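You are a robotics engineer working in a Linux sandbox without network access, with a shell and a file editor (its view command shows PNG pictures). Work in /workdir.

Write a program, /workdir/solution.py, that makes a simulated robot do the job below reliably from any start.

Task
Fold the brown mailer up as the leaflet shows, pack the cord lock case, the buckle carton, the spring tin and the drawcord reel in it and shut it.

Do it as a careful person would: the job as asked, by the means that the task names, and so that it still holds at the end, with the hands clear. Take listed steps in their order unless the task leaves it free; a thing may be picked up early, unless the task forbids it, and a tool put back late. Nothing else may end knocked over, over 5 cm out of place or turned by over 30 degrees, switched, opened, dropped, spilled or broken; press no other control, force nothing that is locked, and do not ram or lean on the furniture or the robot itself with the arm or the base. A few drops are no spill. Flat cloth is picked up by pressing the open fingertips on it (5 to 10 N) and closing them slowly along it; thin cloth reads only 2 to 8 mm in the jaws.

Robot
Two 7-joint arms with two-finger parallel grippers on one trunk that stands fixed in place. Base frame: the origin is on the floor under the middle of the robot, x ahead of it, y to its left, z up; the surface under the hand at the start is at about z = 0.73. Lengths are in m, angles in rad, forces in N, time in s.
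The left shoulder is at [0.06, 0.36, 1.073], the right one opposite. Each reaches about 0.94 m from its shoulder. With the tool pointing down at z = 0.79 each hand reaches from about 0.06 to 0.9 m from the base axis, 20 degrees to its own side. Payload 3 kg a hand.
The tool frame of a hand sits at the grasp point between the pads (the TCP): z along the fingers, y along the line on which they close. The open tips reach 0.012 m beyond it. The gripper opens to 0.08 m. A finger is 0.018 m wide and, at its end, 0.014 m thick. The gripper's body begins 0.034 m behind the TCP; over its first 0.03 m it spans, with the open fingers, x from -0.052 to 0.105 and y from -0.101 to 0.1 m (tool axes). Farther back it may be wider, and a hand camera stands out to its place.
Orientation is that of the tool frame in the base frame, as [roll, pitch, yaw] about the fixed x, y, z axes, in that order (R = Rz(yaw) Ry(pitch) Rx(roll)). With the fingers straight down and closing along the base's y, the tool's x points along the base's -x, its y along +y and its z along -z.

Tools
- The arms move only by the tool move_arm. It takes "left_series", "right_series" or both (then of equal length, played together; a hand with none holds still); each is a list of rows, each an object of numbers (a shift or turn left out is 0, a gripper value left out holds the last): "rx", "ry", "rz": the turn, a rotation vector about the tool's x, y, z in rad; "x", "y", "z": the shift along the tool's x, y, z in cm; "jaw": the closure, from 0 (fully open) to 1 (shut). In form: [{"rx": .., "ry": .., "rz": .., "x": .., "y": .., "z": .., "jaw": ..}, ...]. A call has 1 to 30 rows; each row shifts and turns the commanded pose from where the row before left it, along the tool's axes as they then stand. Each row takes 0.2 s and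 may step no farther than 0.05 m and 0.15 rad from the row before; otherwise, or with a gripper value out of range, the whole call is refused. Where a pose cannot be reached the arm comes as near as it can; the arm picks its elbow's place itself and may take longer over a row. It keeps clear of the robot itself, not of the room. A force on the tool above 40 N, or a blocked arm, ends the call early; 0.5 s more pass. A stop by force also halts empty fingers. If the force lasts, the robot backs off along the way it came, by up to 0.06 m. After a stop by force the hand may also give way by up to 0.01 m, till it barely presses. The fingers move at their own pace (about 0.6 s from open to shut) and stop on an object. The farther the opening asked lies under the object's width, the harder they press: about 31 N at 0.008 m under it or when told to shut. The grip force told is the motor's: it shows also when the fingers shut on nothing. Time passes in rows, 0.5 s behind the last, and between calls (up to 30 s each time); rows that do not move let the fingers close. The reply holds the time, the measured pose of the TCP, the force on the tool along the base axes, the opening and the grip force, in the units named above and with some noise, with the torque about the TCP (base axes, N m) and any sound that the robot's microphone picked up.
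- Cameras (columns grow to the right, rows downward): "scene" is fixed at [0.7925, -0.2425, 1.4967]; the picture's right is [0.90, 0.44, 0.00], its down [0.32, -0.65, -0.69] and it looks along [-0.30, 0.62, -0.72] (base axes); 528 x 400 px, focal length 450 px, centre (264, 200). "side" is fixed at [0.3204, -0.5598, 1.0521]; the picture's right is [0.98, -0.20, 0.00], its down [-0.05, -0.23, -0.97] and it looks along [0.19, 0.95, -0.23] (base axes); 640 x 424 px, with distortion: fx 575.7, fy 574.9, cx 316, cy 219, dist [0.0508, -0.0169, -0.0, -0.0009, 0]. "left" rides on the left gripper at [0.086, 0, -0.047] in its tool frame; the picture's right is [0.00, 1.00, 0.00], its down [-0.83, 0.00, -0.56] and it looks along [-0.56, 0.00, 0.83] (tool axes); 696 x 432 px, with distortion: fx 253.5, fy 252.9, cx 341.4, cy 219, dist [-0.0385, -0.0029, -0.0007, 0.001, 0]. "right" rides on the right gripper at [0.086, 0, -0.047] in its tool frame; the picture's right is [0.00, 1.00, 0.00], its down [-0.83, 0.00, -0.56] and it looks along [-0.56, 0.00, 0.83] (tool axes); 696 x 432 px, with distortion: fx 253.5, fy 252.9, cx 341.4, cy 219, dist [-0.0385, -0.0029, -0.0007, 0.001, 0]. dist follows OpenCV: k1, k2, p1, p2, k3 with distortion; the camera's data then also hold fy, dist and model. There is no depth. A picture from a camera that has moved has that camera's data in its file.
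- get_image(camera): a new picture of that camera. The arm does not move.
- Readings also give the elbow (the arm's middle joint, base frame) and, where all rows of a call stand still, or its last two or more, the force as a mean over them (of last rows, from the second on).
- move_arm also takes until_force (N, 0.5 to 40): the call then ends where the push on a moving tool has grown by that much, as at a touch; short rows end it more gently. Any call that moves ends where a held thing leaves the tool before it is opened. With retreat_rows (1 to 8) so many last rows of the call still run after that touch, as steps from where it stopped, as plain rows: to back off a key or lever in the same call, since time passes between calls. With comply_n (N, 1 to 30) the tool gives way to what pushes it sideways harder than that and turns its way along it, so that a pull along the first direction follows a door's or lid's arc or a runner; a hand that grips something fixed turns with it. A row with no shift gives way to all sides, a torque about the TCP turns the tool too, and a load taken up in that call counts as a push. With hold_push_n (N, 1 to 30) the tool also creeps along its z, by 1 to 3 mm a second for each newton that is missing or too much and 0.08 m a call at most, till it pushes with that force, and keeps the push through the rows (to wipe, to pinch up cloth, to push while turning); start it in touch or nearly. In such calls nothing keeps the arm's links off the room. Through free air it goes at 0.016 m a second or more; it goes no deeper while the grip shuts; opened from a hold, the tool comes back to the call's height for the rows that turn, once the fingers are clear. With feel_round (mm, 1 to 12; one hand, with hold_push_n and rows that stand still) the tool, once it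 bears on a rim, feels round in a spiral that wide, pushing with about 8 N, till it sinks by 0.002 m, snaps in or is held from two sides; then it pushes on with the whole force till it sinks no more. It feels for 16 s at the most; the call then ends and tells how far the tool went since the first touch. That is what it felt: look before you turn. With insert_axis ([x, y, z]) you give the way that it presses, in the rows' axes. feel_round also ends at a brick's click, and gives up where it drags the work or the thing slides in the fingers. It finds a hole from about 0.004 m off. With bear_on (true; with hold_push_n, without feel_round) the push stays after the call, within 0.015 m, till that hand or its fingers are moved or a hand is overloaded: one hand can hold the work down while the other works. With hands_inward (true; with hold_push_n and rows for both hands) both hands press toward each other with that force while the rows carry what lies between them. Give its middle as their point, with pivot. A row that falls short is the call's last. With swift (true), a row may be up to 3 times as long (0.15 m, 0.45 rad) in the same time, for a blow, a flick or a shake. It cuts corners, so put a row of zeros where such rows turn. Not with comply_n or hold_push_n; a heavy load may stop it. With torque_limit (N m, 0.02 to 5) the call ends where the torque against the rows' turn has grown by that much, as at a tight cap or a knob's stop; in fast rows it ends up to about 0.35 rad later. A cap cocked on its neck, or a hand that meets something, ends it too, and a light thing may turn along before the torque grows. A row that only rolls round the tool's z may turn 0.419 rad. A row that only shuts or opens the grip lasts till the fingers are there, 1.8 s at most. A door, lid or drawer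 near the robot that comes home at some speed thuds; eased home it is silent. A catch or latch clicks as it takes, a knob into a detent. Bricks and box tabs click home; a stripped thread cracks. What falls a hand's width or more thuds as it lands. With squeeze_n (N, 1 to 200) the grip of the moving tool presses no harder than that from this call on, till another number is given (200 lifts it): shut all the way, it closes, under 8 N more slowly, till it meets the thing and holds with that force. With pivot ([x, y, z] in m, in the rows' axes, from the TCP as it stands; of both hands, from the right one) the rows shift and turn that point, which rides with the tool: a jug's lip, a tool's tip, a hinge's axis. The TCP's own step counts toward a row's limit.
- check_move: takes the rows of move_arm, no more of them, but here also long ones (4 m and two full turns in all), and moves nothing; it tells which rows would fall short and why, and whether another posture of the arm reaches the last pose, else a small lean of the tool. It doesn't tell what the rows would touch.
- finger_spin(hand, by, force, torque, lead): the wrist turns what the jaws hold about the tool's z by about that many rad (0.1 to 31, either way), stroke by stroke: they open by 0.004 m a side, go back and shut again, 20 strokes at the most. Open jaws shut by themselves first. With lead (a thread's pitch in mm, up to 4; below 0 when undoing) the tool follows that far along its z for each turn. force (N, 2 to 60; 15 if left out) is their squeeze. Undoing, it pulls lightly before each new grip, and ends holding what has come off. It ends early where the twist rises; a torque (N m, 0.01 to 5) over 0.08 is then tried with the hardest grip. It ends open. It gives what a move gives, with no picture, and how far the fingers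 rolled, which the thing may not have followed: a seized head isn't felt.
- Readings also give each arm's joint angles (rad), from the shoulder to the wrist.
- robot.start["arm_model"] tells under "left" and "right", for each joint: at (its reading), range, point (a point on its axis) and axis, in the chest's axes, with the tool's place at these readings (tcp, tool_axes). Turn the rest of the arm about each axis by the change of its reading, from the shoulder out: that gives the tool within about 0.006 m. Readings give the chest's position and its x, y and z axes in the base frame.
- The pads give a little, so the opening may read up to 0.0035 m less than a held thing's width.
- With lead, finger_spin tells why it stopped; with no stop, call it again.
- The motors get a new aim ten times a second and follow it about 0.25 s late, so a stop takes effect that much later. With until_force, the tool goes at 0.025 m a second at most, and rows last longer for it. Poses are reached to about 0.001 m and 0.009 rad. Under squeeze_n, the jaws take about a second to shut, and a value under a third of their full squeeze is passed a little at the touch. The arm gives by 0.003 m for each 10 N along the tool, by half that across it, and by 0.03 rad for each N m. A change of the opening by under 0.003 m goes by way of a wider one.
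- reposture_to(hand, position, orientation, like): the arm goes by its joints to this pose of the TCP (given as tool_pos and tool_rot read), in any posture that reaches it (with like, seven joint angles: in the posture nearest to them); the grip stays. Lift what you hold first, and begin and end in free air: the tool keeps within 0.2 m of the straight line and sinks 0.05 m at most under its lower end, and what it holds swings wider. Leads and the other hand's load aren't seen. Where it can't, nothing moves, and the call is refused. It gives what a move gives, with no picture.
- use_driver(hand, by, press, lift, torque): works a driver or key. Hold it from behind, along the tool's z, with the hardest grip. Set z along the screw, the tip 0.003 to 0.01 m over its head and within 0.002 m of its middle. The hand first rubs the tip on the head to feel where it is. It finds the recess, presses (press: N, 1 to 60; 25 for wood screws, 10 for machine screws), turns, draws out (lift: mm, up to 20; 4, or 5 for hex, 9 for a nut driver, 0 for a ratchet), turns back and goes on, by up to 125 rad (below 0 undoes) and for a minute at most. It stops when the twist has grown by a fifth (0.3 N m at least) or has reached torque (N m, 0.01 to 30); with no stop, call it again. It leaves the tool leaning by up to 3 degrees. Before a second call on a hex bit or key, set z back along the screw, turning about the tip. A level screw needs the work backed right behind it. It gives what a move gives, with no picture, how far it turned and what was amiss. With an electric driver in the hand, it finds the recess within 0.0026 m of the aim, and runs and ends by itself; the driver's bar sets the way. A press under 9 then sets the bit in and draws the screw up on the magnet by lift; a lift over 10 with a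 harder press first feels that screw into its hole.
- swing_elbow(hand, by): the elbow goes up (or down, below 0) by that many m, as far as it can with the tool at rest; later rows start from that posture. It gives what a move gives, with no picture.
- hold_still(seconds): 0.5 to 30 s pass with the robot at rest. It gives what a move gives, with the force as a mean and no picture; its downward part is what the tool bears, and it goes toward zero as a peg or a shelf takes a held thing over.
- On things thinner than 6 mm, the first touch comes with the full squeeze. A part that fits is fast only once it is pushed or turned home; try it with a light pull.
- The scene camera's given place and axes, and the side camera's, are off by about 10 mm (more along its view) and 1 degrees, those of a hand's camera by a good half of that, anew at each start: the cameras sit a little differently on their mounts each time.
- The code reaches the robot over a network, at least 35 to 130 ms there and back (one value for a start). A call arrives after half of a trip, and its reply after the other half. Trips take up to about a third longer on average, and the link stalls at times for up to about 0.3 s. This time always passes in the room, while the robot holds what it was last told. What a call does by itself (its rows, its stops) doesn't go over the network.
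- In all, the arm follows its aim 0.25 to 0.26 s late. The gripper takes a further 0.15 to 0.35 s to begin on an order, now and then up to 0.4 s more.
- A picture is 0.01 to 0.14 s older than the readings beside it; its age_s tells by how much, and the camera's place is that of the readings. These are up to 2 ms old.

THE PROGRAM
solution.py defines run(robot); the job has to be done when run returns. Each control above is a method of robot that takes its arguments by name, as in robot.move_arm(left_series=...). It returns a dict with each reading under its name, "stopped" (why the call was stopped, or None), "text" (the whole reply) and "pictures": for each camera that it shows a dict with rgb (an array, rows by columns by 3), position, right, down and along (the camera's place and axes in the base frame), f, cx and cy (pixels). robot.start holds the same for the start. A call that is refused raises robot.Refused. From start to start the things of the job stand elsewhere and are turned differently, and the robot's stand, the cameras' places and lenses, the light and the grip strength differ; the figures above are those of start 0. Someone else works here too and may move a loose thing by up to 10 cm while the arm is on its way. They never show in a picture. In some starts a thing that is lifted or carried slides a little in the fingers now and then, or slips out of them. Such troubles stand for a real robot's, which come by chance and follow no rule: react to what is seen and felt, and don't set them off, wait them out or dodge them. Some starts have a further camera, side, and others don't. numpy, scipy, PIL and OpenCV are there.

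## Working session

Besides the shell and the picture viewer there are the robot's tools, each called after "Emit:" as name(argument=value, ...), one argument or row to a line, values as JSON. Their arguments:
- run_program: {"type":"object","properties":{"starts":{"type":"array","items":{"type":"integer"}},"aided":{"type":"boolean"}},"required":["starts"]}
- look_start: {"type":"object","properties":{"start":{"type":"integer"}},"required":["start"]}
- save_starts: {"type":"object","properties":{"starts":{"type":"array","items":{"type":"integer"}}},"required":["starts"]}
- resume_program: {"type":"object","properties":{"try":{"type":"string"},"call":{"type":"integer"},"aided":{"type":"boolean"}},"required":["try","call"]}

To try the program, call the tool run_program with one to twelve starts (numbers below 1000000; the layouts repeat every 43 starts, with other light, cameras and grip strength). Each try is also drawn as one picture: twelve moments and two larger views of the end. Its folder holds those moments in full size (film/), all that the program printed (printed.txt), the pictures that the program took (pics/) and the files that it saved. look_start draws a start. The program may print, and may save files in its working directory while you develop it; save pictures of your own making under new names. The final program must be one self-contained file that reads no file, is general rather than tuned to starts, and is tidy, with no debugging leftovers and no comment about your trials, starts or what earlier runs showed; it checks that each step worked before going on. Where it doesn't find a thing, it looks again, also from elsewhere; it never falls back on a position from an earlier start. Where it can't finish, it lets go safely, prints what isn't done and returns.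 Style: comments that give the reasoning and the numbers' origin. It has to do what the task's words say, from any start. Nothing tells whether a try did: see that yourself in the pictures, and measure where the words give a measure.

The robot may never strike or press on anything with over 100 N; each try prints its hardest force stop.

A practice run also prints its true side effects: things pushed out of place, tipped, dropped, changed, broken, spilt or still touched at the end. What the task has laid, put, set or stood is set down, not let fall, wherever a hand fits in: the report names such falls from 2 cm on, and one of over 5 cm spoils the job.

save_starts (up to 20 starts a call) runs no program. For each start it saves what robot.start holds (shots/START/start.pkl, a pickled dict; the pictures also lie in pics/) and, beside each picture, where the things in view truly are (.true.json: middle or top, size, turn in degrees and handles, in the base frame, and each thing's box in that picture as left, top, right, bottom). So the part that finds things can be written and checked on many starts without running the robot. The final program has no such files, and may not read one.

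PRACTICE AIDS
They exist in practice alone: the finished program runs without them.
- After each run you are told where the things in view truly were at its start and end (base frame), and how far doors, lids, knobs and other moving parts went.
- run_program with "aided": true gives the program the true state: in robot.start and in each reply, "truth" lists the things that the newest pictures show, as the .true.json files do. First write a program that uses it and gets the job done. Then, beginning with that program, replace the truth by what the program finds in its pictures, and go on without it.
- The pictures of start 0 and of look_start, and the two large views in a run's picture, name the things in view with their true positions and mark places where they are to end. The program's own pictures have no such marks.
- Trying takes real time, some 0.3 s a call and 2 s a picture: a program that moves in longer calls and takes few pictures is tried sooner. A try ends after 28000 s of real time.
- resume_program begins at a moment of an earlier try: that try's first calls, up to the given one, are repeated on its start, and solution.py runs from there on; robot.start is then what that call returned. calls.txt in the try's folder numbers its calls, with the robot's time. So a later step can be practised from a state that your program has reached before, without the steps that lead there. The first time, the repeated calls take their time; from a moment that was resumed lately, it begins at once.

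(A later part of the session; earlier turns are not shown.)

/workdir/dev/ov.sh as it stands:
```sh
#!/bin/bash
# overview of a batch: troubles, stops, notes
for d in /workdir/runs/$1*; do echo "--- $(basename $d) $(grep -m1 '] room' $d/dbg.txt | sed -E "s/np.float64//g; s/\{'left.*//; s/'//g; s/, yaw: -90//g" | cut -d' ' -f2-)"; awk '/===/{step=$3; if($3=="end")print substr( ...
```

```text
start 218: the program ran to its end; ended at 770 s after 393 calls; force stops 0; side effects: none; picture: runs/088_start218/film.png
truly, at the start (base frame, m): brown mailer middle [0.573, 0.222, 0.731], turned 127.0 degrees; cord lock case middle [0.57, 0.44, 0.741], turned 166.0 degrees; brown mailer inside top [0.57, 0.22, 0.733], turned 127.0 degrees; buckle carton middle [0.432, 0.491, 0.74], turned 53.0 degrees; spring tin middle [0.71, 0.405, 0.74], turned -156.0 degrees; drawcord reel middle [0.668, 0.574, 0.74], turned 146.0 degrees; brown mailer right inner wall middle [0.462, 0.372, 0.731], turned to 0.0 degrees (shut 90.0, open 0.0); brown mailer right wall top middle [0.481, 0.347, 0.731], turned to 0.0 degrees (shut 90.0, open 0.0); brown mailer left lid wing middle [0.5, 0.039, 0.731], turned to 0.0 degrees (shut 90.0, open 0.0); brown mailer lid middle [0.439, 0.122, 0.731], turned to -0.0 degrees (shut 90.0, open 0.0); brown mailer right outer wall middle [0.5, 0.321, 0.731], turned to -0.0 degrees (shut 90.0, open 0.0); brown mailer left back ear middle [0.575, 0.081, 0.731], turned to 0.0 degrees (shut 90.0, open 0.0); brown mailer back wall middle [0.505, 0.172, 0.731], turned to -0.0 degrees (shut 90.0, open 0.0); brown mailer tuck flap middle [0.375, 0.075, 0.731], turned to -0.0 degrees (shut 90.0, open 0.0); brown mailer right back ear middle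 [0.438, 0.264, 0.731], turned to 0.0 degrees (shut 90.0, open 0.0); brown mailer right front ear middle [0.572, 0.363, 0.731], turned to -0.0 degrees (shut 90.0, open 0.0)
truly, at the end (base frame, m): brown mailer middle [0.484, 0.186, 0.732], turned -90.0 degrees; cord lock case middle [0.511, 0.205, 0.744], turned -90.0 degrees; brown mailer inside top [0.488, 0.186, 0.733], turned -90.0 degrees; buckle carton middle [0.462, 0.145, 0.743], turned 89.0 degrees; spring tin middle [0.51, 0.139, 0.743], turned -61.0 degrees; drawcord reel middle [0.459, 0.219, 0.743], turned -154.0 degrees; brown mailer left wall top middle [0.484, 0.276, 0.789], turned to 95.0 degrees (shut 90.0, open 0.0); brown mailer right wall top middle [0.483, 0.096, 0.789], turned to 91.3 degrees (shut 90.0, open 0.0); brown mailer left lid wing middle [0.489, 0.266, 0.766], turned to 94.6 degrees (shut 90.0, open 0.0); brown mailer left outer wall middle [0.484, 0.279, 0.761], turned to 89.5 degrees (shut 90.0, open 0.0); brown mailer left inner wall middle [0.484, 0.273, 0.76], turned to 85.3 degrees (shut 90.0, open 0.0); brown mailer left front ear middle [0.453, 0.276, 0.76], turned to 89.5 degrees (shut 90.0, open 0.0); brown mailer left back ear middle [0.517, 0.276, 0.761], turned to 89.5 degrees (shut 90.0, open 0.0); brown mailer right outer wall middle [0.483, 0.092, 0.761], turned to 89.5 degrees (shut 90.0, open 0.0); brown mailer right lid wing middle [0.488, 0.106, 0.766], turned to 94.9 degrees (shut 90.0, open 0.0); brown mailer right inner wall middle [0.483, 0.099, 0.761], turned to 88.0 degrees (shut 90.0, open 0.0)
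truly, parts that move: brown mailer right inner wall turns from 90 (shut) to 0 (open) degrees: 0 at the start, 0 to 110.5 on the way, 88 at the end; brown mailer right wall top turns from 90 (shut) to 0 (open) degrees: 0 at the start, -0.5 to 94.8 on the way, 91.3 at the end; brown mailer left lid wing turns from 90 (shut) to 0 (open) degrees: 0 at the start, -1.5 to 172 on the way, 94.6 at the end; brown mailer lid turns from 90 (shut) to 0 (open) degrees: -0 at the start, -1.6 to 95.3 on the way, 95.3 at the end; brown mailer right outer wall turns from 90 (shut) to 0 (open) degrees: -0 at the start, -0 to 93.1 on the way, 89.5 at the end; brown mailer left back ear turns from 90 (shut) to 0 (open) degrees: 0 at the start, 0 to 145.8 on the way, 89.5 at the end; brown mailer back wall turns from 90 (shut) to 0 (open) degrees: -0 at the start, -0 to 91.3 on the way, 86.6 at the end; brown mailer tuck flap turns from 90 (shut) to 0 (open) degrees: -0 at the start, -2.3 to 107.4 on the way, 83.7 at the end
[393] === end t=770 real 596 rI=88 rP=91 lW=95 L=95? rO=90 l

start 219: the program ran to its end; ended at 855 s after 450 calls; force stops 0; side effects: none; picture: runs/088_start219/film.png
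truly, at the start (base frame, m): brown mailer middle [0.5, 0.119, 0.731], turned -157.0 degrees; cord lock case middle [0.672, 0.325, 0.741], turned -88.0 degrees; brown mailer inside top [0.501, 0.115, 0.733], turned -157.0 degrees; buckle carton middle [0.426, 0.284, 0.74], turned 79.0 degrees; spring tin middle [0.731, 0.405, 0.74], turned -178.0 degrees; drawcord reel middle [0.593, 0.369, 0.74], turned 145.0 degrees; brown mailer lid middle [0.565, -0.035, 0.731], turned to -0.0 degrees (shut 90.0, open 0.0); brown mailer back wall middle [0.533, 0.041, 0.731], turned to -0.0 degrees (shut 90.0, open 0.0); brown mailer right lid wing middle [0.47, -0.076, 0.731], turned to 0.0 degrees (shut 90.0, open 0.0); brown mailer tuck flap middle [0.596, -0.108, 0.731], turned to -0.0 degrees (shut 90.0, open 0.0); brown mailer right back ear middle [0.427, -0.002, 0.731], turned to 0.0 degrees (shut 90.0, open 0.0); brown mailer left lid wing middle [0.661, 0.004, 0.731], turned to 0.0 degrees (shut 90.0, open 0.0); brown mailer left back ear middle [0.637, 0.087, 0.731], turned to 0.0 degrees (shut 90.0, open 0.0); brown mailer right outer wall middle [0.387, 0.071, 0.731], turned to -0.0 degrees (shut 90.0, open 0.0); brown mailer right wall top middle [0.357, 0.058, 0.731], turned to -0.0 degrees (shut 90.0, open 0.0); liner ring middle [0.525, -0.265, 0.75], turned -90.0 degrees
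truly, at the end (base frame, m): brown mailer middle [0.477, 0.033, 0.731], turned -85.0 degrees; cord lock case middle [0.504, 0.059, 0.744], turned -84.0 degrees; brown mailer inside top [0.481, 0.034, 0.733], turned -85.0 degrees; buckle carton middle [0.462, -0.009, 0.743], turned 95.0 degrees; spring tin middle [0.507, -0.009, 0.743], turned 163.0 degrees; drawcord reel middle [0.448, 0.063, 0.743], turned 159.0 degrees; brown mailer left wall top middle [0.469, 0.123, 0.789], turned to 93.3 degrees (shut 90.0, open 0.0); brown mailer right wall top middle [0.486, -0.056, 0.79], turned to 86.8 degrees (shut 90.0, open 0.0); brown mailer left lid wing middle [0.474, 0.113, 0.767], turned to 96.0 degrees (shut 90.0, open 0.0); brown mailer left outer wall middle [0.469, 0.127, 0.761], turned to 89.5 degrees (shut 90.0, open 0.0); brown mailer right lid wing middle [0.489, -0.046, 0.767], turned to 96.2 degrees (shut 90.0, open 0.0); brown mailer right outer wall middle [0.486, -0.06, 0.761], turned to 89.5 degrees (shut 90.0, open 0.0); brown mailer left back ear middle [0.501, 0.126, 0.76], turned to 89.5 degrees (shut 90.0, open 0.0); brown mailer left inner wall middle [0.469, 0.119, 0.761], turned to 86.0 degrees (shut 90.0, open 0.0); brown mailer right inner wall middle [0.486, -0.053, 0.761], turned to 92.5 degrees (shut 90.0, open 0.0); brown mailer right front ear middle [0.455, -0.059, 0.76], turned to 89.5 degrees (shut 90.0, open 0.0)
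truly, parts that move: brown mailer lid turns from 90 (shut) to 0 (open) degrees: -0 at the start, -0.1 to 94.1 on the way, 94.1 at the end; brown mailer back wall turns from 90 (shut) to 0 (open) degrees: -0 at the start, -0.1 to 91.3 on the way, 87.6 at the end; brown mailer right lid wing turns from 90 (shut) to 0 (open) degrees: 0 at the start, -2.4 to 172 on the way, 96.2 at the end; brown mailer tuck flap turns from 90 (shut) to 0 (open) degrees: -0 at the start, -2.3 to 114.3 on the way, 85 at the end; brown mailer right back ear turns from 90 (shut) to 0 (open) degrees: 0 at the start, 0 to 145.3 on the way, 89.5 at the end; brown mailer left lid wing turns from 90 (shut) to 0 (open) degrees: 0 at the start, -1.5 to 172 on the way, 96 at the end; brown mailer left back ear turns from 90 (shut) to 0 (open) degrees: 0 at the start, 0 to 146.7 on the way, 89.5 at the end; brown mailer right outer wall turns from 90 (shut) to 0 (open) degrees: -0 at the start, -0 to 92.2 on the way, 89.5 at the end
[450] === end t=855 real 615 L=94? B=88? rW=96 T=85? rbe=90?

start 220: the program ran to its end; ended at 813 s after 418 calls; force stops 0; side effects: none; picture: runs/088_start220/film.png
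truly, at the start (base frame, m): brown mailer middle [0.419, 0.108, 0.731], turned -68.0 degrees; cord lock case middle [0.624, 0.379, 0.741], turned -35.0 degrees; brown mailer inside top [0.423, 0.11, 0.733], turned -68.0 degrees; buckle carton middle [0.571, 0.492, 0.74], turned 54.0 degrees; spring tin middle [0.387, 0.368, 0.74], turned 53.0 degrees; drawcord reel middle [0.531, 0.365, 0.74], turned 25.0 degrees; brown mailer right back ear middle [0.54, 0.034, 0.731], turned to 0.0 degrees (shut 90.0, open 0.0); brown mailer right outer wall middle [0.466, -0.005, 0.731], turned to -0.0 degrees (shut 90.0, open 0.0); brown mailer back wall middle [0.498, 0.141, 0.731], turned to -0.0 degrees (shut 90.0, open 0.0); brown mailer right wall top middle [0.479, -0.035, 0.731], turned to 0.0 degrees (shut 90.0, open 0.0); brown mailer right inner wall middle [0.491, -0.064, 0.731], turned to 0.0 degrees (shut 90.0, open 0.0); brown mailer right front ear middle [0.386, -0.029, 0.731], turned to -0.0 degrees (shut 90.0, open 0.0); brown mailer left lid wing middle [0.536, 0.268, 0.731], turned to 0.0 degrees (shut 90.0, open 0.0); brown mailer left inner wall middle [0.348, 0.281, 0.731], turned to 0.0 degrees (shut 90.0, open 0.0); brown mailer right lid wing middle [0.614, 0.077, 0.731], turned to 0.0 degrees (shut 90.0, open 0.0); brown mailer front wall middle [0.342, 0.076, 0.731], turned to 0.0 degrees (shut 90.0, open 0.0)
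truly, at the end (base frame, m): brown mailer middle [0.48, 0.137, 0.731], turned -89.0 degrees; cord lock case middle [0.507, 0.159, 0.744], turned 91.0 degrees; brown mailer inside top [0.484, 0.137, 0.733], turned -89.0 degrees; buckle carton middle [0.458, 0.096, 0.743], turned 91.0 degrees; spring tin middle [0.508, 0.093, 0.743], turned 168.0 degrees; drawcord reel middle [0.455, 0.169, 0.743], turned -49.0 degrees; brown mailer left wall top middle [0.478, 0.227, 0.79], turned to 87.6 degrees (shut 90.0, open 0.0); brown mailer right wall top middle [0.482, 0.047, 0.789], turned to 93.8 degrees (shut 90.0, open 0.0); brown mailer left lid wing middle [0.481, 0.217, 0.767], turned to 94.8 degrees (shut 90.0, open 0.0); brown mailer left outer wall middle [0.478, 0.23, 0.761], turned to 89.5 degrees (shut 90.0, open 0.0); brown mailer left inner wall middle [0.478, 0.223, 0.761], turned to 91.7 degrees (shut 90.0, open 0.0); brown mailer right lid wing middle [0.484, 0.057, 0.767], turned to 94.2 degrees (shut 90.0, open 0.0); brown mailer right outer wall middle [0.482, 0.043, 0.761], turned to 89.5 degrees (shut 90.0, open 0.0); brown mailer left back ear middle [0.51, 0.228, 0.76], turned to 89.5 degrees (shut 90.0, open 0.0); brown mailer left front ear middle [0.447, 0.226, 0.759], turned to 89.5 degrees (shut 90.0, open 0.0); brown mailer right inner wall middle [0.481, 0.051, 0.761], turned to 85.5 degrees (shut 90.0, open 0.0)
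truly, parts that move: brown mailer right back ear turns from 90 (shut) to 0 (open) degrees: 0 at the start, 0 to 145 on the way, 89.5 at the end; brown mailer right outer wall turns from 90 (shut) to 0 (open) degrees: -0 at the start, -0 to 93.8 on the way, 89.5 at the end; brown mailer back wall turns from 90 (shut) to 0 (open) degrees: -0 at the start, -0.1 to 91.3 on the way, 88.9 at the end; brown mailer right wall top turns from 90 (shut) to 0 (open) degrees: 0 at the start, -0.5 to 94.7 on the way, 93.8 at the end; brown mailer right inner wall turns from 90 (shut) to 0 (open) degrees: 0 at the start, 0 to 110.2 on the way, 85.5 at the end; brown mailer right front ear turns from 90 (shut) to 0 (open) degrees: -0 at the start, -0.2 to 98.2 on the way, 89.5 at the end; brown mailer left lid wing turns from 90 (shut) to 0 (open) degrees: 0 at the start, -1.5 to 172 on the way, 94.8 at the end; brown mailer left inner wall turns from 90 (shut) to 0 (open) degrees: 0 at the start, 0 to 110 on the way, 91.7 at the end
[418] === end t=812 real 620 rbe=90? rO=90 B=89? rP=94 rI=86

start 221: the program ran to its end; ended at 823 s after 401 calls; force stops 0; side effects: none; picture: runs/088_start221/film.png
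truly, at the start (base frame, m): brown mailer middle [0.447, 0.231, 0.731], turned -178.0 degrees; cord lock case middle [0.598, 0.425, 0.741], turned -151.0 degrees; brown mailer inside top [0.447, 0.227, 0.733], turned -178.0 degrees; buckle carton middle [0.493, 0.551, 0.74], turned 103.0 degrees; spring tin middle [0.407, 0.429, 0.74], turned -126.0 degrees; drawcord reel middle [0.317, 0.469, 0.74], turned 81.0 degrees; brown mailer lid middle [0.454, 0.064, 0.731], turned to -0.0 degrees (shut 90.0, open 0.0); brown mailer right lid wing middle [0.351, 0.059, 0.731], turned to 0.0 degrees (shut 90.0, open 0.0); brown mailer tuck flap middle [0.457, -0.016, 0.731], turned to -0.0 degrees (shut 90.0, open 0.0); brown mailer back wall middle [0.451, 0.146, 0.731], turned to -0.0 degrees (shut 90.0, open 0.0); brown mailer right back ear middle [0.336, 0.143, 0.731], turned to 0.0 degrees (shut 90.0, open 0.0); brown mailer right front ear middle [0.33, 0.309, 0.731], turned to -0.0 degrees (shut 90.0, open 0.0); brown mailer left lid wing middle [0.557, 0.067, 0.731], turned to 0.0 degrees (shut 90.0, open 0.0); brown mailer front wall middle [0.444, 0.315, 0.731], turned to 0.0 degrees (shut 90.0, open 0.0); brown mailer right outer wall middle [0.325, 0.226, 0.731], turned to -0.0 degrees (shut 90.0, open 0.0); brown mailer left back ear middle [0.565, 0.152, 0.731], turned to 0.0 degrees (shut 90.0, open 0.0)
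truly, at the end (base frame, m): brown mailer middle [0.481, 0.135, 0.731], turned -86.0 degrees; cord lock case middle [0.507, 0.159, 0.744], turned -85.0 degrees; brown mailer inside top [0.485, 0.135, 0.733], turned -86.0 degrees; buckle carton middle [0.462, 0.093, 0.743], turned -85.0 degrees; spring tin middle [0.511, 0.093, 0.743], turned -111.0 degrees; drawcord reel middle [0.453, 0.166, 0.743], turned 55.0 degrees; brown mailer left wall top middle [0.474, 0.225, 0.79], turned to 87.1 degrees (shut 90.0, open 0.0); brown mailer right wall top middle [0.488, 0.045, 0.79], turned to 80.1 degrees (shut 90.0, open 0.0); brown mailer left lid wing middle [0.479, 0.215, 0.767], turned to 94.3 degrees (shut 90.0, open 0.0); brown mailer left outer wall middle [0.474, 0.228, 0.761], turned to 89.5 degrees (shut 90.0, open 0.0); brown mailer left inner wall middle [0.475, 0.221, 0.761], turned to 92.2 degrees (shut 90.0, open 0.0); brown mailer left back ear middle [0.506, 0.227, 0.76], turned to 89.5 degrees (shut 90.0, open 0.0); brown mailer right lid wing middle [0.491, 0.054, 0.767], turned to 93.7 degrees (shut 90.0, open 0.0); brown mailer right outer wall middle [0.488, 0.041, 0.761], turned to 89.6 degrees (shut 90.0, open 0.0); brown mailer right inner wall middle [0.487, 0.048, 0.762], turned to 99.0 degrees (shut 90.0, open 0.0); brown mailer right front ear middle [0.456, 0.042, 0.76], turned to 89.5 degrees (shut 90.0, open 0.0)
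truly, parts that move: brown mailer lid turns from 90 (shut) to 0 (open) degrees: -0 at the start, -0.3 to 93.7 on the way, 93.7 at the end; brown mailer right lid wing turns from 90 (shut) to 0 (open) degrees: 0 at the start, -2.1 to 172 on the way, 93.7 at the end; brown mailer tuck flap turns from 90 (shut) to 0 (open) degrees: -0 at the start, -2.8 to 107.1 on the way, 85.4 at the end; brown mailer back wall turns from 90 (shut) to 0 (open) degrees: -0 at the start, -0 to 91.3 on the way, 87.5 at the end; brown mailer right back ear turns from 90 (shut) to 0 (open) degrees: 0 at the start, 0 to 145.9 on the way, 89.5 at the end; brown mailer right front ear turns from 90 (shut) to 0 (open) degrees: -0 at the start, -0 to 96.7 on the way, 89.5 at the end; brown mailer left lid wing turns from 90 (shut) to 0 (open) degrees: 0 at the start, -1.5 to 172 on the way, 94.3 at the end; brown mailer front wall turns from 90 (shut) to 0 (open) degrees: 0 at the start, 0 to 124.4 on the way, 89.1 at the end
[401] === end t=823 real 598 L=94? rW=94 T=85? B=88? rbe=90?

start 222: the program ran to its end; ended at 830 s after 444 calls; force stops 3, the hardest at 40 N; side effects: none; picture: runs/088_start222/film.png
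truly, at the start (base frame, m): brown mailer middle [0.448, 0.136, 0.731], turned -129.0 degrees; cord lock case middle [0.523, 0.563, 0.741], turned -129.0 degrees; brown mailer inside top [0.451, 0.134, 0.733], turned -129.0 degrees; buckle carton middle [0.379, 0.383, 0.74], turned -155.0 degrees; spring tin middle [0.374, 0.572, 0.74], turned -115.0 degrees; drawcord reel middle [0.479, 0.475, 0.74], turned -149.0 degrees; brown mailer lid middle [0.578, 0.032, 0.731], turned to -0.0 degrees (shut 90.0, open 0.0); brown mailer tuck flap middle [0.64, -0.018, 0.731], turned to -0.0 degrees (shut 90.0, open 0.0); brown mailer left lid wing middle [0.644, 0.112, 0.731], turned to 0.0 degrees (shut 90.0, open 0.0); brown mailer back wall middle [0.514, 0.083, 0.731], turned to -0.0 degrees (shut 90.0, open 0.0); brown mailer right lid wing middle [0.515, -0.05, 0.731], turned to 0.0 degrees (shut 90.0, open 0.0); mailer leaflet middle [0.832, 0.155, 0.863], turned -90.0 degrees; brown mailer left back ear middle [0.584, 0.174, 0.731], turned to 0.0 degrees (shut 90.0, open 0.0); brown mailer right back ear middle [0.441, -0.005, 0.731], turned to 0.0 degrees (shut 90.0, open 0.0); brown mailer left outer wall middle [0.524, 0.232, 0.731], turned to -0.0 degrees (shut 90.0, open 0.0); brown mailer left front ear middle [0.454, 0.277, 0.731], turned to -0.0 degrees (shut 90.0, open 0.0)
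truly, at the end (base frame, m): brown mailer middle [0.477, 0.134, 0.731], turned -89.0 degrees; cord lock case middle [0.505, 0.153, 0.744], turned 91.0 degrees; brown mailer inside top [0.481, 0.134, 0.733], turned -89.0 degrees; buckle carton middle [0.455, 0.092, 0.743], turned -89.0 degrees; spring tin middle [0.504, 0.09, 0.743], turned 161.0 degrees; drawcord reel middle [0.451, 0.164, 0.743], turned -61.0 degrees; brown mailer left wall top middle [0.476, 0.224, 0.79], turned to 88.7 degrees (shut 90.0, open 0.0); brown mailer right wall top middle [0.477, 0.043, 0.79], turned to 87.2 degrees (shut 90.0, open 0.0); brown mailer left lid wing middle [0.481, 0.214, 0.768], turned to 93.8 degrees (shut 90.0, open 0.0); brown mailer right lid wing middle [0.482, 0.054, 0.768], turned to 95.5 degrees (shut 90.0, open 0.0); brown mailer left outer wall middle [0.476, 0.227, 0.761], turned to 89.5 degrees (shut 90.0, open 0.0); brown mailer right outer wall middle [0.477, 0.04, 0.761], turned to 89.5 degrees (shut 90.0, open 0.0); brown mailer left inner wall middle [0.476, 0.22, 0.761], turned to 90.6 degrees (shut 90.0, open 0.0); brown mailer left back ear middle [0.509, 0.224, 0.761], turned to 89.4 degrees (shut 90.0, open 0.0); brown mailer right inner wall middle [0.477, 0.047, 0.761], turned to 92.0 degrees (shut 90.0, open 0.0); brown mailer right back ear middle [0.511, 0.044, 0.761], turned to 89.4 degrees (shut 90.0, open 0.0)
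truly, parts that move: brown mailer lid turns from 90 (shut) to 0 (open) degrees: -0 at the start, -0 to 94.2 on the way, 94.2 at the end; brown mailer tuck flap turns from 90 (shut) to 0 (open) degrees: -0 at the start, -1.8 to 104.8 on the way, 84.8 at the end; brown mailer left lid wing turns from 90 (shut) to 0 (open) degrees: 0 at the start, -1.5 to 172 on the way, 93.8 at the end; brown mailer back wall turns from 90 (shut) to 0 (open) degrees: -0 at the start, -0 to 91.3 on the way, 85.9 at the end; brown mailer right lid wing turns from 90 (shut) to 0 (open) degrees: 0 at the start, -1.7 to 172 on the way, 95.5 at the end; brown mailer left back ear turns from 90 (shut) to 0 (open) degrees: 0 at the start, 0 to 146.9 on the way, 89.4 at the end; brown mailer right back ear turns from 90 (shut) to 0 (open) degrees: 0 at the start, 0 to 144.5 on the way, 89.4 at the end; brown mailer left outer wall turns from 90 (shut) to 0 (open) degrees: -0 at the start, -0 to 90.4 on the way, 89.5 at the end
[444] === end t=830 real 601 L=94? T=85? lW=94 B=86? rW=96 l

start 223: the program ran to its end; ended at 805 s after 385 calls; force stops 0; side effects: none; picture: runs/088_start223/film.png
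truly, at the start (base frame, m): brown mailer middle [0.415, 0.18, 0.731], turned -114.0 degrees; cord lock case middle [0.704, 0.323, 0.741], turned 119.0 degrees; brown mailer inside top [0.419, 0.178, 0.733], turned -114.0 degrees; buckle carton middle [0.596, 0.391, 0.74], turned 163.0 degrees; spring tin middle [0.559, 0.487, 0.74], turned -5.0 degrees; drawcord reel middle [0.634, 0.507, 0.74], turned 32.0 degrees; brown mailer right back ear middle [0.444, 0.041, 0.731], turned to 0.0 degrees (shut 90.0, open 0.0); brown mailer back wall middle [0.493, 0.145, 0.731], turned to -0.0 degrees (shut 90.0, open 0.0); brown mailer right lid wing middle [0.526, 0.016, 0.731], turned to 0.0 degrees (shut 90.0, open 0.0); brown mailer lid middle [0.568, 0.111, 0.731], turned to -0.0 degrees (shut 90.0, open 0.0); brown mailer right outer wall middle [0.365, 0.068, 0.731], turned to -0.0 degrees (shut 90.0, open 0.0); brown mailer right wall top middle [0.352, 0.039, 0.731], turned to 0.0 degrees (shut 90.0, open 0.0); brown mailer right inner wall middle [0.339, 0.01, 0.731], turned to 0.0 degrees (shut 90.0, open 0.0); brown mailer tuck flap middle [0.64, 0.078, 0.731], turned to -0.0 degrees (shut 90.0, open 0.0); brown mailer left front ear middle [0.387, 0.318, 0.731], turned to -0.0 degrees (shut 90.0, open 0.0); brown mailer left back ear middle [0.538, 0.25, 0.731], turned to 0.0 degrees (shut 90.0, open 0.0)
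truly, at the end (base frame, m): brown mailer middle [0.474, 0.092, 0.731], turned -87.0 degrees; cord lock case middle [0.502, 0.116, 0.744], turned -87.0 degrees; brown mailer inside top [0.478, 0.093, 0.733], turned -87.0 degrees; buckle carton middle [0.455, 0.052, 0.743], turned -88.0 degrees; spring tin middle [0.503, 0.05, 0.743], turned 34.0 degrees; drawcord reel middle [0.448, 0.124, 0.743], turned -85.0 degrees; brown mailer left wall top middle [0.47, 0.183, 0.79], turned to 89.0 degrees (shut 90.0, open 0.0); brown mailer right wall top middle [0.479, 0.002, 0.79], turned to 84.5 degrees (shut 90.0, open 0.0); brown mailer left lid wing middle [0.477, 0.172, 0.767], turned to 96.3 degrees (shut 90.0, open 0.0); brown mailer left outer wall middle [0.47, 0.186, 0.761], turned to 89.5 degrees (shut 90.0, open 0.0); brown mailer left back ear middle [0.504, 0.184, 0.761], turned to 89.4 degrees (shut 90.0, open 0.0); brown mailer left inner wall middle [0.47, 0.179, 0.761], turned to 90.3 degrees (shut 90.0, open 0.0); brown mailer left front ear middle [0.439, 0.181, 0.76], turned to 89.5 degrees (shut 90.0, open 0.0); brown mailer right lid wing middle [0.484, 0.013, 0.767], turned to 94.9 degrees (shut 90.0, open 0.0); brown mailer right outer wall middle [0.479, -0.001, 0.761], turned to 89.5 degrees (shut 90.0, open 0.0); brown mailer right inner wall middle [0.478, 0.006, 0.762], turned to 94.7 degrees (shut 90.0, open 0.0)
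truly, parts that move: brown mailer right back ear turns from 90 (shut) to 0 (open) degrees: 0 at the start, 0 to 146.1 on the way, 89.5 at the end; brown mailer back wall turns from 90 (shut) to 0 (open) degrees: -0 at the start, -0 to 91.3 on the way, 85.3 at the end; brown mailer right lid wing turns from 90 (shut) to 0 (open) degrees: 0 at the start, -1.6 to 172 on the way, 94.9 at the end; brown mailer lid turns from 90 (shut) to 0 (open) degrees: -0 at the start, -2.3 to 95.9 on the way, 95.9 at the end; brown mailer right outer wall turns from 90 (shut) to 0 (open) degrees: -0 at the start, -0.8 to 91.9 on the way, 89.5 at the end; brown mailer right wall top turns from 90 (shut) to 0 (open) degrees: 0 at the start, -0.5 to 98.3 on the way, 84.5 at the end; brown mailer right inner wall turns from 90 (shut) to 0 (open) degrees: 0 at the start, 0 to 109.5 on the way, 94.7 at the end; brown mailer tuck flap turns from 90 (shut) to 0 (open) degrees: -0 at the start, -3.1 to 104.5 on the way, 83 at the end
[385] === end t=804 real 615 rbe=90? B=85? rW=95 L=96? rO=90

start 224: the program ran to its end; ended at 809 s after 420 calls; force stops 1, the hardest at 40 N; side effects: none; picture: runs/088_start224/film.png
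truly, at the start (base frame, m): brown mailer middle [0.499, 0.141, 0.731], turned -46.0 degrees; cord lock case middle [0.692, 0.453, 0.741], turned -21.0 degrees; brown mailer inside top [0.502, 0.144, 0.733], turned -46.0 degrees; buckle carton middle [0.58, 0.527, 0.74], turned -153.0 degrees; spring tin middle [0.529, 0.442, 0.74], turned -81.0 degrees; drawcord reel middle [0.45, 0.439, 0.74], turned -85.0 degrees; brown mailer right front ear middle [0.52, 0.001, 0.731], turned to -0.0 degrees (shut 90.0, open 0.0); brown mailer front wall middle [0.439, 0.082, 0.731], turned to 0.0 degrees (shut 90.0, open 0.0); brown mailer left lid wing middle [0.547, 0.333, 0.731], turned to 0.0 degrees (shut 90.0, open 0.0); brown mailer right outer wall middle [0.585, 0.054, 0.731], turned to -0.0 degrees (shut 90.0, open 0.0); brown mailer right wall top middle [0.608, 0.03, 0.731], turned to 0.0 degrees (shut 90.0, open 0.0); brown mailer left back ear middle [0.478, 0.281, 0.731], turned to 0.0 degrees (shut 90.0, open 0.0); brown mailer right inner wall middle [0.63, 0.008, 0.731], turned to 0.0 degrees (shut 90.0, open 0.0); brown mailer right back ear middle [0.639, 0.118, 0.731], turned to 0.0 degrees (shut 90.0, open 0.0); brown mailer left front ear middle [0.36, 0.164, 0.731], turned to -0.0 degrees (shut 90.0, open 0.0); brown mailer left inner wall middle [0.368, 0.274, 0.731], turned to 0.0 degrees (shut 90.0, open 0.0)
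truly, at the end (base frame, m): brown mailer middle [0.479, 0.099, 0.732], turned -91.0 degrees; cord lock case middle [0.508, 0.121, 0.744], turned 89.0 degrees; brown mailer inside top [0.483, 0.099, 0.733], turned -91.0 degrees; buckle carton middle [0.458, 0.058, 0.743], turned 89.0 degrees; spring tin middle [0.507, 0.054, 0.743], turned -11.0 degrees; drawcord reel middle [0.457, 0.132, 0.744], turned -146.0 degrees; brown mailer left wall top middle [0.48, 0.189, 0.789], turned to 95.0 degrees (shut 90.0, open 0.0); brown mailer right wall top middle [0.478, 0.009, 0.79], turned to 81.7 degrees (shut 90.0, open 0.0); brown mailer left lid wing middle [0.484, 0.179, 0.766], turned to 95.6 degrees (shut 90.0, open 0.0); brown mailer left outer wall middle [0.48, 0.192, 0.761], turned to 89.6 degrees (shut 90.0, open 0.0); brown mailer left inner wall middle [0.48, 0.186, 0.76], turned to 85.2 degrees (shut 90.0, open 0.0); brown mailer left back ear middle [0.513, 0.189, 0.76], turned to 89.5 degrees (shut 90.0, open 0.0); brown mailer left front ear middle [0.449, 0.189, 0.76], turned to 89.5 degrees (shut 90.0, open 0.0); brown mailer right outer wall middle [0.478, 0.005, 0.761], turned to 89.6 degrees (shut 90.0, open 0.0); brown mailer right lid wing middle [0.482, 0.018, 0.766], turned to 92.6 degrees (shut 90.0, open 0.0); liner ring middle [0.475, -0.215, 0.75], turned -90.0 degrees
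truly, parts that move: brown mailer right front ear turns from 90 (shut) to 0 (open) degrees: -0 at the start, -0.3 to 95.7 on the way, 89.5 at the end; brown mailer front wall turns from 90 (shut) to 0 (open) degrees: 0 at the start, 0 to 124.6 on the way, 89.1 at the end; brown mailer left lid wing turns from 90 (shut) to 0 (open) degrees: 0 at the start, -1 to 172 on the way, 95.6 at the end; brown mailer right outer wall turns from 90 (shut) to 0 (open) degrees: -0 at the start, -0 to 92.7 on the way, 89.6 at the end; brown mailer right wall top turns from 90 (shut) to 0 (open) degrees: 0 at the start, -0.4 to 91.9 on the way, 81.7 at the end; brown mailer left back ear turns from 90 (shut) to 0 (open) degrees: 0 at the start, 0 to 145.2 on the way, 89.5 at the end; brown mailer right inner wall turns from 90 (shut) to 0 (open) degrees: 0 at the start, 0 to 110.3 on the way, 97.5 at the end; brown mailer right back ear turns from 90 (shut) to 0 (open) degrees: 0 at the start, 0 to 142.7 on the way, 89.5 at the end
[420] === end t=809 real 619 rfe=90? F=89? lW=96 rO=90 rP=82

start 225: the program ran to its end; ended at 852 s after 445 calls; force stops 4, the hardest at 49 N; side effects: none; picture: runs/088_start225/film.png
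truly, at the start (base frame, m): brown mailer middle [0.393, 0.119, 0.731], turned -79.0 degrees; cord lock case middle [0.58, 0.456, 0.741], turned 24.0 degrees; brown mailer inside top [0.396, 0.12, 0.733], turned -79.0 degrees; buckle carton middle [0.49, 0.357, 0.74], turned -107.0 degrees; spring tin middle [0.628, 0.312, 0.74], turned 75.0 degrees; drawcord reel middle [0.435, 0.455, 0.74], turned -148.0 degrees; brown mailer right lid wing middle [0.578, 0.05, 0.731], turned to 0.0 degrees (shut 90.0, open 0.0); brown mailer left inner wall middle [0.356, 0.302, 0.731], turned to 0.0 degrees (shut 90.0, open 0.0); brown mailer right back ear middle [0.496, 0.023, 0.731], turned to 0.0 degrees (shut 90.0, open 0.0); brown mailer left wall top middle [0.362, 0.271, 0.731], turned to 0.0 degrees (shut 90.0, open 0.0); brown mailer lid middle [0.557, 0.152, 0.731], turned to -0.0 degrees (shut 90.0, open 0.0); brown mailer tuck flap middle [0.634, 0.167, 0.731], turned to -0.0 degrees (shut 90.0, open 0.0); brown mailer left outer wall middle [0.369, 0.239, 0.731], turned to -0.0 degrees (shut 90.0, open 0.0); brown mailer back wall middle [0.476, 0.135, 0.731], turned to -0.0 degrees (shut 90.0, open 0.0); mailer leaflet middle [0.838, 0.183, 0.863], turned -89.0 degrees; brown mailer left back ear middle [0.452, 0.247, 0.731], turned to 0.0 degrees (shut 90.0, open 0.0)
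truly, at the end (base frame, m): brown mailer middle [0.491, 0.051, 0.731], turned -90.0 degrees; cord lock case middle [0.521, 0.075, 0.744], turned -90.0 degrees; brown mailer inside top [0.495, 0.051, 0.733], turned -90.0 degrees; buckle carton middle [0.469, 0.013, 0.743], turned -91.0 degrees; spring tin middle [0.518, 0.007, 0.743], turned 141.0 degrees; drawcord reel middle [0.465, 0.086, 0.743], turned 152.0 degrees; brown mailer left wall top middle [0.491, 0.142, 0.79], turned to 87.8 degrees (shut 90.0, open 0.0); brown mailer right wall top middle [0.49, -0.039, 0.79], turned to 85.6 degrees (shut 90.0, open 0.0); brown mailer left lid wing middle [0.497, 0.131, 0.768], turned to 95.5 degrees (shut 90.0, open 0.0); brown mailer left outer wall middle [0.491, 0.145, 0.761], turned to 89.5 degrees (shut 90.0, open 0.0); brown mailer left inner wall middle [0.491, 0.138, 0.761], turned to 91.5 degrees (shut 90.0, open 0.0); brown mailer left front ear middle [0.46, 0.142, 0.759], turned to 89.5 degrees (shut 90.0, open 0.0); brown mailer left back ear middle [0.525, 0.141, 0.761], turned to 89.4 degrees (shut 90.0, open 0.0); brown mailer right lid wing middle [0.496, -0.029, 0.768], turned to 95.0 degrees (shut 90.0, open 0.0); brown mailer right outer wall middle [0.49, -0.042, 0.761], turned to 89.5 degrees (shut 90.0, open 0.0); brown mailer lid middle [0.497, 0.051, 0.789], turned to 95.5 degrees (shut 90.0, open 0.0)
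truly, parts that move: brown mailer right lid wing turns from 90 (shut) to 0 (open) degrees: 0 at the start, -1.2 to 172 on the way, 95 at the end; brown mailer left inner wall turns from 90 (shut) to 0 (open) degrees: 0 at the start, -1.3 to 109.5 on the way, 91.5 at the end; brown mailer right back ear turns from 90 (shut) to 0 (open) degrees: 0 at the start, 0 to 143.1 on the way, 89.5 at the end; brown mailer left wall top turns from 90 (shut) to 0 (open) degrees: 0 at the start, -1.8 to 90 on the way, 87.8 at the end; brown mailer lid turns from 90 (shut) to 0 (open) degrees: -0 at the start, -0 to 95.5 on the way, 95.5 at the end; brown mailer tuck flap turns from 90 (shut) to 0 (open) degrees: -0 at the start, -2.2 to 98.1 on the way, 83.3 at the end; brown mailer left outer wall turns from 90 (shut) to 0 (open) degrees: -0 at the start, -0 to 90.4 on the way, 89.5 at the end; brown mailer back wall turns from 90 (shut) to 0 (open) degrees: -0 at the start, -0 to 91.3 on the way, 84.8 at the end
[445] === end t=851 real 631 rW=95 lI=92 rbe=90? lP=88 L=96

start 226: the program ran to its end; ended at 752 s after 379 calls; force stops 0; side effects: none; picture: runs/088_start226/film.png
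truly, at the start (base frame, m): brown mailer middle [0.592, 0.103, 0.731], turned 160.0 degrees; cord lock case middle [0.595, 0.345, 0.741], turned 85.0 degrees; brown mailer inside top [0.591, 0.099, 0.733], turned 160.0 degrees; buckle carton middle [0.473, 0.387, 0.74], turned 83.0 degrees; spring tin middle [0.76, 0.377, 0.74], turned 35.0 degrees; drawcord reel middle [0.438, 0.282, 0.74], turned 97.0 degrees; brown mailer right back ear middle [0.456, 0.064, 0.731], turned to 0.0 degrees (shut 90.0, open 0.0); brown mailer right lid wing middle [0.437, -0.019, 0.731], turned to 0.0 degrees (shut 90.0, open 0.0); brown mailer back wall middle [0.563, 0.024, 0.731], turned to -0.0 degrees (shut 90.0, open 0.0); brown mailer lid middle [0.534, -0.054, 0.731], turned to -0.0 degrees (shut 90.0, open 0.0); brown mailer right outer wall middle [0.477, 0.145, 0.731], turned to -0.0 degrees (shut 90.0, open 0.0); brown mailer right wall top middle [0.447, 0.156, 0.731], turned to 0.0 degrees (shut 90.0, open 0.0); brown mailer right inner wall middle [0.417, 0.167, 0.731], turned to 0.0 degrees (shut 90.0, open 0.0); brown mailer tuck flap middle [0.507, -0.129, 0.731], turned to -0.0 degrees (shut 90.0, open 0.0); brown mailer right front ear middle [0.513, 0.221, 0.731], turned to -0.0 degrees (shut 90.0, open 0.0); brown mailer left back ear middle [0.671, -0.015, 0.731], turned to 0.0 degrees (shut 90.0, open 0.0)
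truly, at the end (base frame, m): brown mailer middle [0.475, 0.033, 0.731], turned -91.0 degrees; cord lock case middle [0.505, 0.054, 0.744], turned 89.0 degrees; brown mailer inside top [0.479, 0.033, 0.733], turned -91.0 degrees; buckle carton middle [0.452, -0.006, 0.743], turned 89.0 degrees; spring tin middle [0.501, -0.01, 0.743], turned 127.0 degrees; drawcord reel middle [0.452, 0.067, 0.743], turned 96.0 degrees; brown mailer left wall top middle [0.477, 0.123, 0.79], turned to 87.1 degrees (shut 90.0, open 0.0); brown mailer right wall top middle [0.473, -0.058, 0.79], turned to 89.7 degrees (shut 90.0, open 0.0); brown mailer left lid wing middle [0.482, 0.114, 0.767], turned to 92.5 degrees (shut 90.0, open 0.0); brown mailer left outer wall middle [0.477, 0.126, 0.761], turned to 89.5 degrees (shut 90.0, open 0.0); brown mailer right lid wing middle [0.478, -0.047, 0.767], turned to 96.2 degrees (shut 90.0, open 0.0); brown mailer left inner wall middle [0.477, 0.119, 0.761], turned to 92.2 degrees (shut 90.0, open 0.0); brown mailer right outer wall middle [0.473, -0.061, 0.761], turned to 89.5 degrees (shut 90.0, open 0.0); brown mailer left back ear middle [0.51, 0.122, 0.761], turned to 89.4 degrees (shut 90.0, open 0.0); brown mailer right back ear middle [0.506, -0.058, 0.761], turned to 89.4 degrees (shut 90.0, open 0.0); brown mailer left front ear middle [0.446, 0.124, 0.76], turned to 89.5 degrees (shut 90.0, open 0.0)
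truly, parts that move: brown mailer right back ear turns from 90 (shut) to 0 (open) degrees: 0 at the start, 0 to 143.8 on the way, 89.4 at the end; brown mailer right lid wing turns from 90 (shut) to 0 (open) degrees: 0 at the start, -1.3 to 172 on the way, 96.2 at the end; brown mailer back wall turns from 90 (shut) to 0 (open) degrees: -0 at the start, -0.1 to 91.3 on the way, 86.1 at the end; brown mailer lid turns from 90 (shut) to 0 (open) degrees: -0 at the start, -1.7 to 95.1 on the way, 95.1 at the end; brown mailer right outer wall turns from 90 (shut) to 0 (open) degrees: -0 at the start, -0.1 to 93.8 on the way, 89.5 at the end; brown mailer right wall top turns from 90 (shut) to 0 (open) degrees: 0 at the start, -0.5 to 93.5 on the way, 89.7 at the end; brown mailer right inner wall turns from 90 (shut) to 0 (open) degrees: 0 at the start, 0 to 109.5 on the way, 89.5 at the end; brown mailer tuck flap turns from 90 (shut) to 0 (open) degrees: -0 at the start, -2.5 to 100.6 on the way, 83.9 at the end
[379] === end t=752 real 576 rbe=89 rW=96 B=86? L=95? rO=90
```

```bash
cd /workdir && dev/ov.sh 088 | cut -c1-150 | grep -v "=== end" | sed -E 's/\{x.*//'
```

```text
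--- 088_start215 room 306.0 654.0 766.0 
  7: rolling in the right wall: INJECTED curl
--- 088_start216 room 304.0 600.0 764.0 
  8: rolling in the left wall: INJECTED curl
--- 088_start217 room 354.0 552.0 836.0 
  7: rolling in the right wall: INJECTED curl
  11: packing the buckle carton: the buckle carton is not in the jaws
  11: packing the buckle carton: the buckle carton is not in the jaws
  11: packing the buckle carton: the buckle carton is not in the jaws
  11: packing the buckle carton: the buckle carton is not in the jaws
  11: packing the buckle carton: the buckle carton is not in the jaws
  11: packing the buckle carton: the buckle carton is not in the jaws
  11: Not done: packing the buckle carton
--- 088_start218 room 306.0 700.0 798.0 
--- 088_start219 room 356.0 552.0 808.0 
  7: rolling in the right wall: INJECTED curl
  11: [318] STOP stopped in row 7 (left hand): the held thing left the tool
  11: packing the buckle carton: stopped in row 7 (left hand): the held thing left the tool
  12: [352] STOP stopped in row 12 (left hand): the held thing left the tool
  12: packing the drawcord reel: stopped in row 12 (left hand): the held thing left the tool
--- 088_start220 room 256.0 652.0 724.0 
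  1: [21] STOP stopped in row 3 (left hand): the held thing left the tool
  1: making room: stopped in row 3 (left hand): the held thing left the tool
  8: rolling in the left wall: INJECTED curl
--- 088_start221 room 256.0 650.0 738.0 
  2: raising the front wall: the mailer does not look as it should
  7: rolling in the right wall: INJECTED curl
  14: bending the left wing: the left wing stands at 70 degrees
--- 088_start222 room 256.0 652.0 728.0 
  3: [71] STOP stopped in row 4 (right hand): the force on the tool passed its limit at 40 N 
  7: [228] STOP stopped in row 1 (left hand): the force on the tool passed its limit at 40 N 
  7: rolling in the right wall: stopped in row 1 (left hand): the force on the tool passed its limit at 40 N 
  8: [286] STOP stopped in row 1 (right hand): the force on the tool passed its limit at 40 N 
  12: [352] STOP stopped in row 11 (left hand): the held thing left the tool
  12: packing the drawcord reel: stopped in row 11 (left hand): the held thing left the tool
--- 088_start223 room 304.0 602.0 782.0 
  7: rolling in the right wall: INJECTED curl
--- 088_start224 room 304.0 602.0 776.0 
  4: [76] STOP stopped in row 2 (right hand): the force on the tool passed its limit at 40 N 
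  8: rolling in the left wall: INJECTED curl
  11: packing the buckle carton: the buckle carton is not in the jaws
  15: bending the right wing: the right wing stands at 72 degrees
--- 088_start225 room 254.0 550.0 730.0 
  2: [28] STOP stopped in row 10 (right hand): the force on the tool passed its limit at 40 N 
  2: raising the front wall: stopped in row 10 (right hand): the force on the tool passed its limit at 40 N 
  2: [32] NOTE ['right hand out of reach, approached as far as the arm can: row 1 (row 1: the arm would meet the other arm; short by 0.015 m and 
  7: rolling in the right wall: INJECTED curl
  7: [248] STOP stopped in row 19 (right hand): the force on the tool passed its limit at 49 N 
  7: [250] STOP stopped in row 14 (right hand): the force on the tool passed its limit at 44 N 
  7: [252] STOP stopped in row 14 (right hand): the force on the tool passed its limit at 48 N 
  7: rolling in the right wall: stopped in row 14 (right hand): the force on the tool passed its limit at 48 N 
--- 088_start226 room 354.0 550.0 850.0 
  2: raising the front wall: the mailer does not look as it should
```

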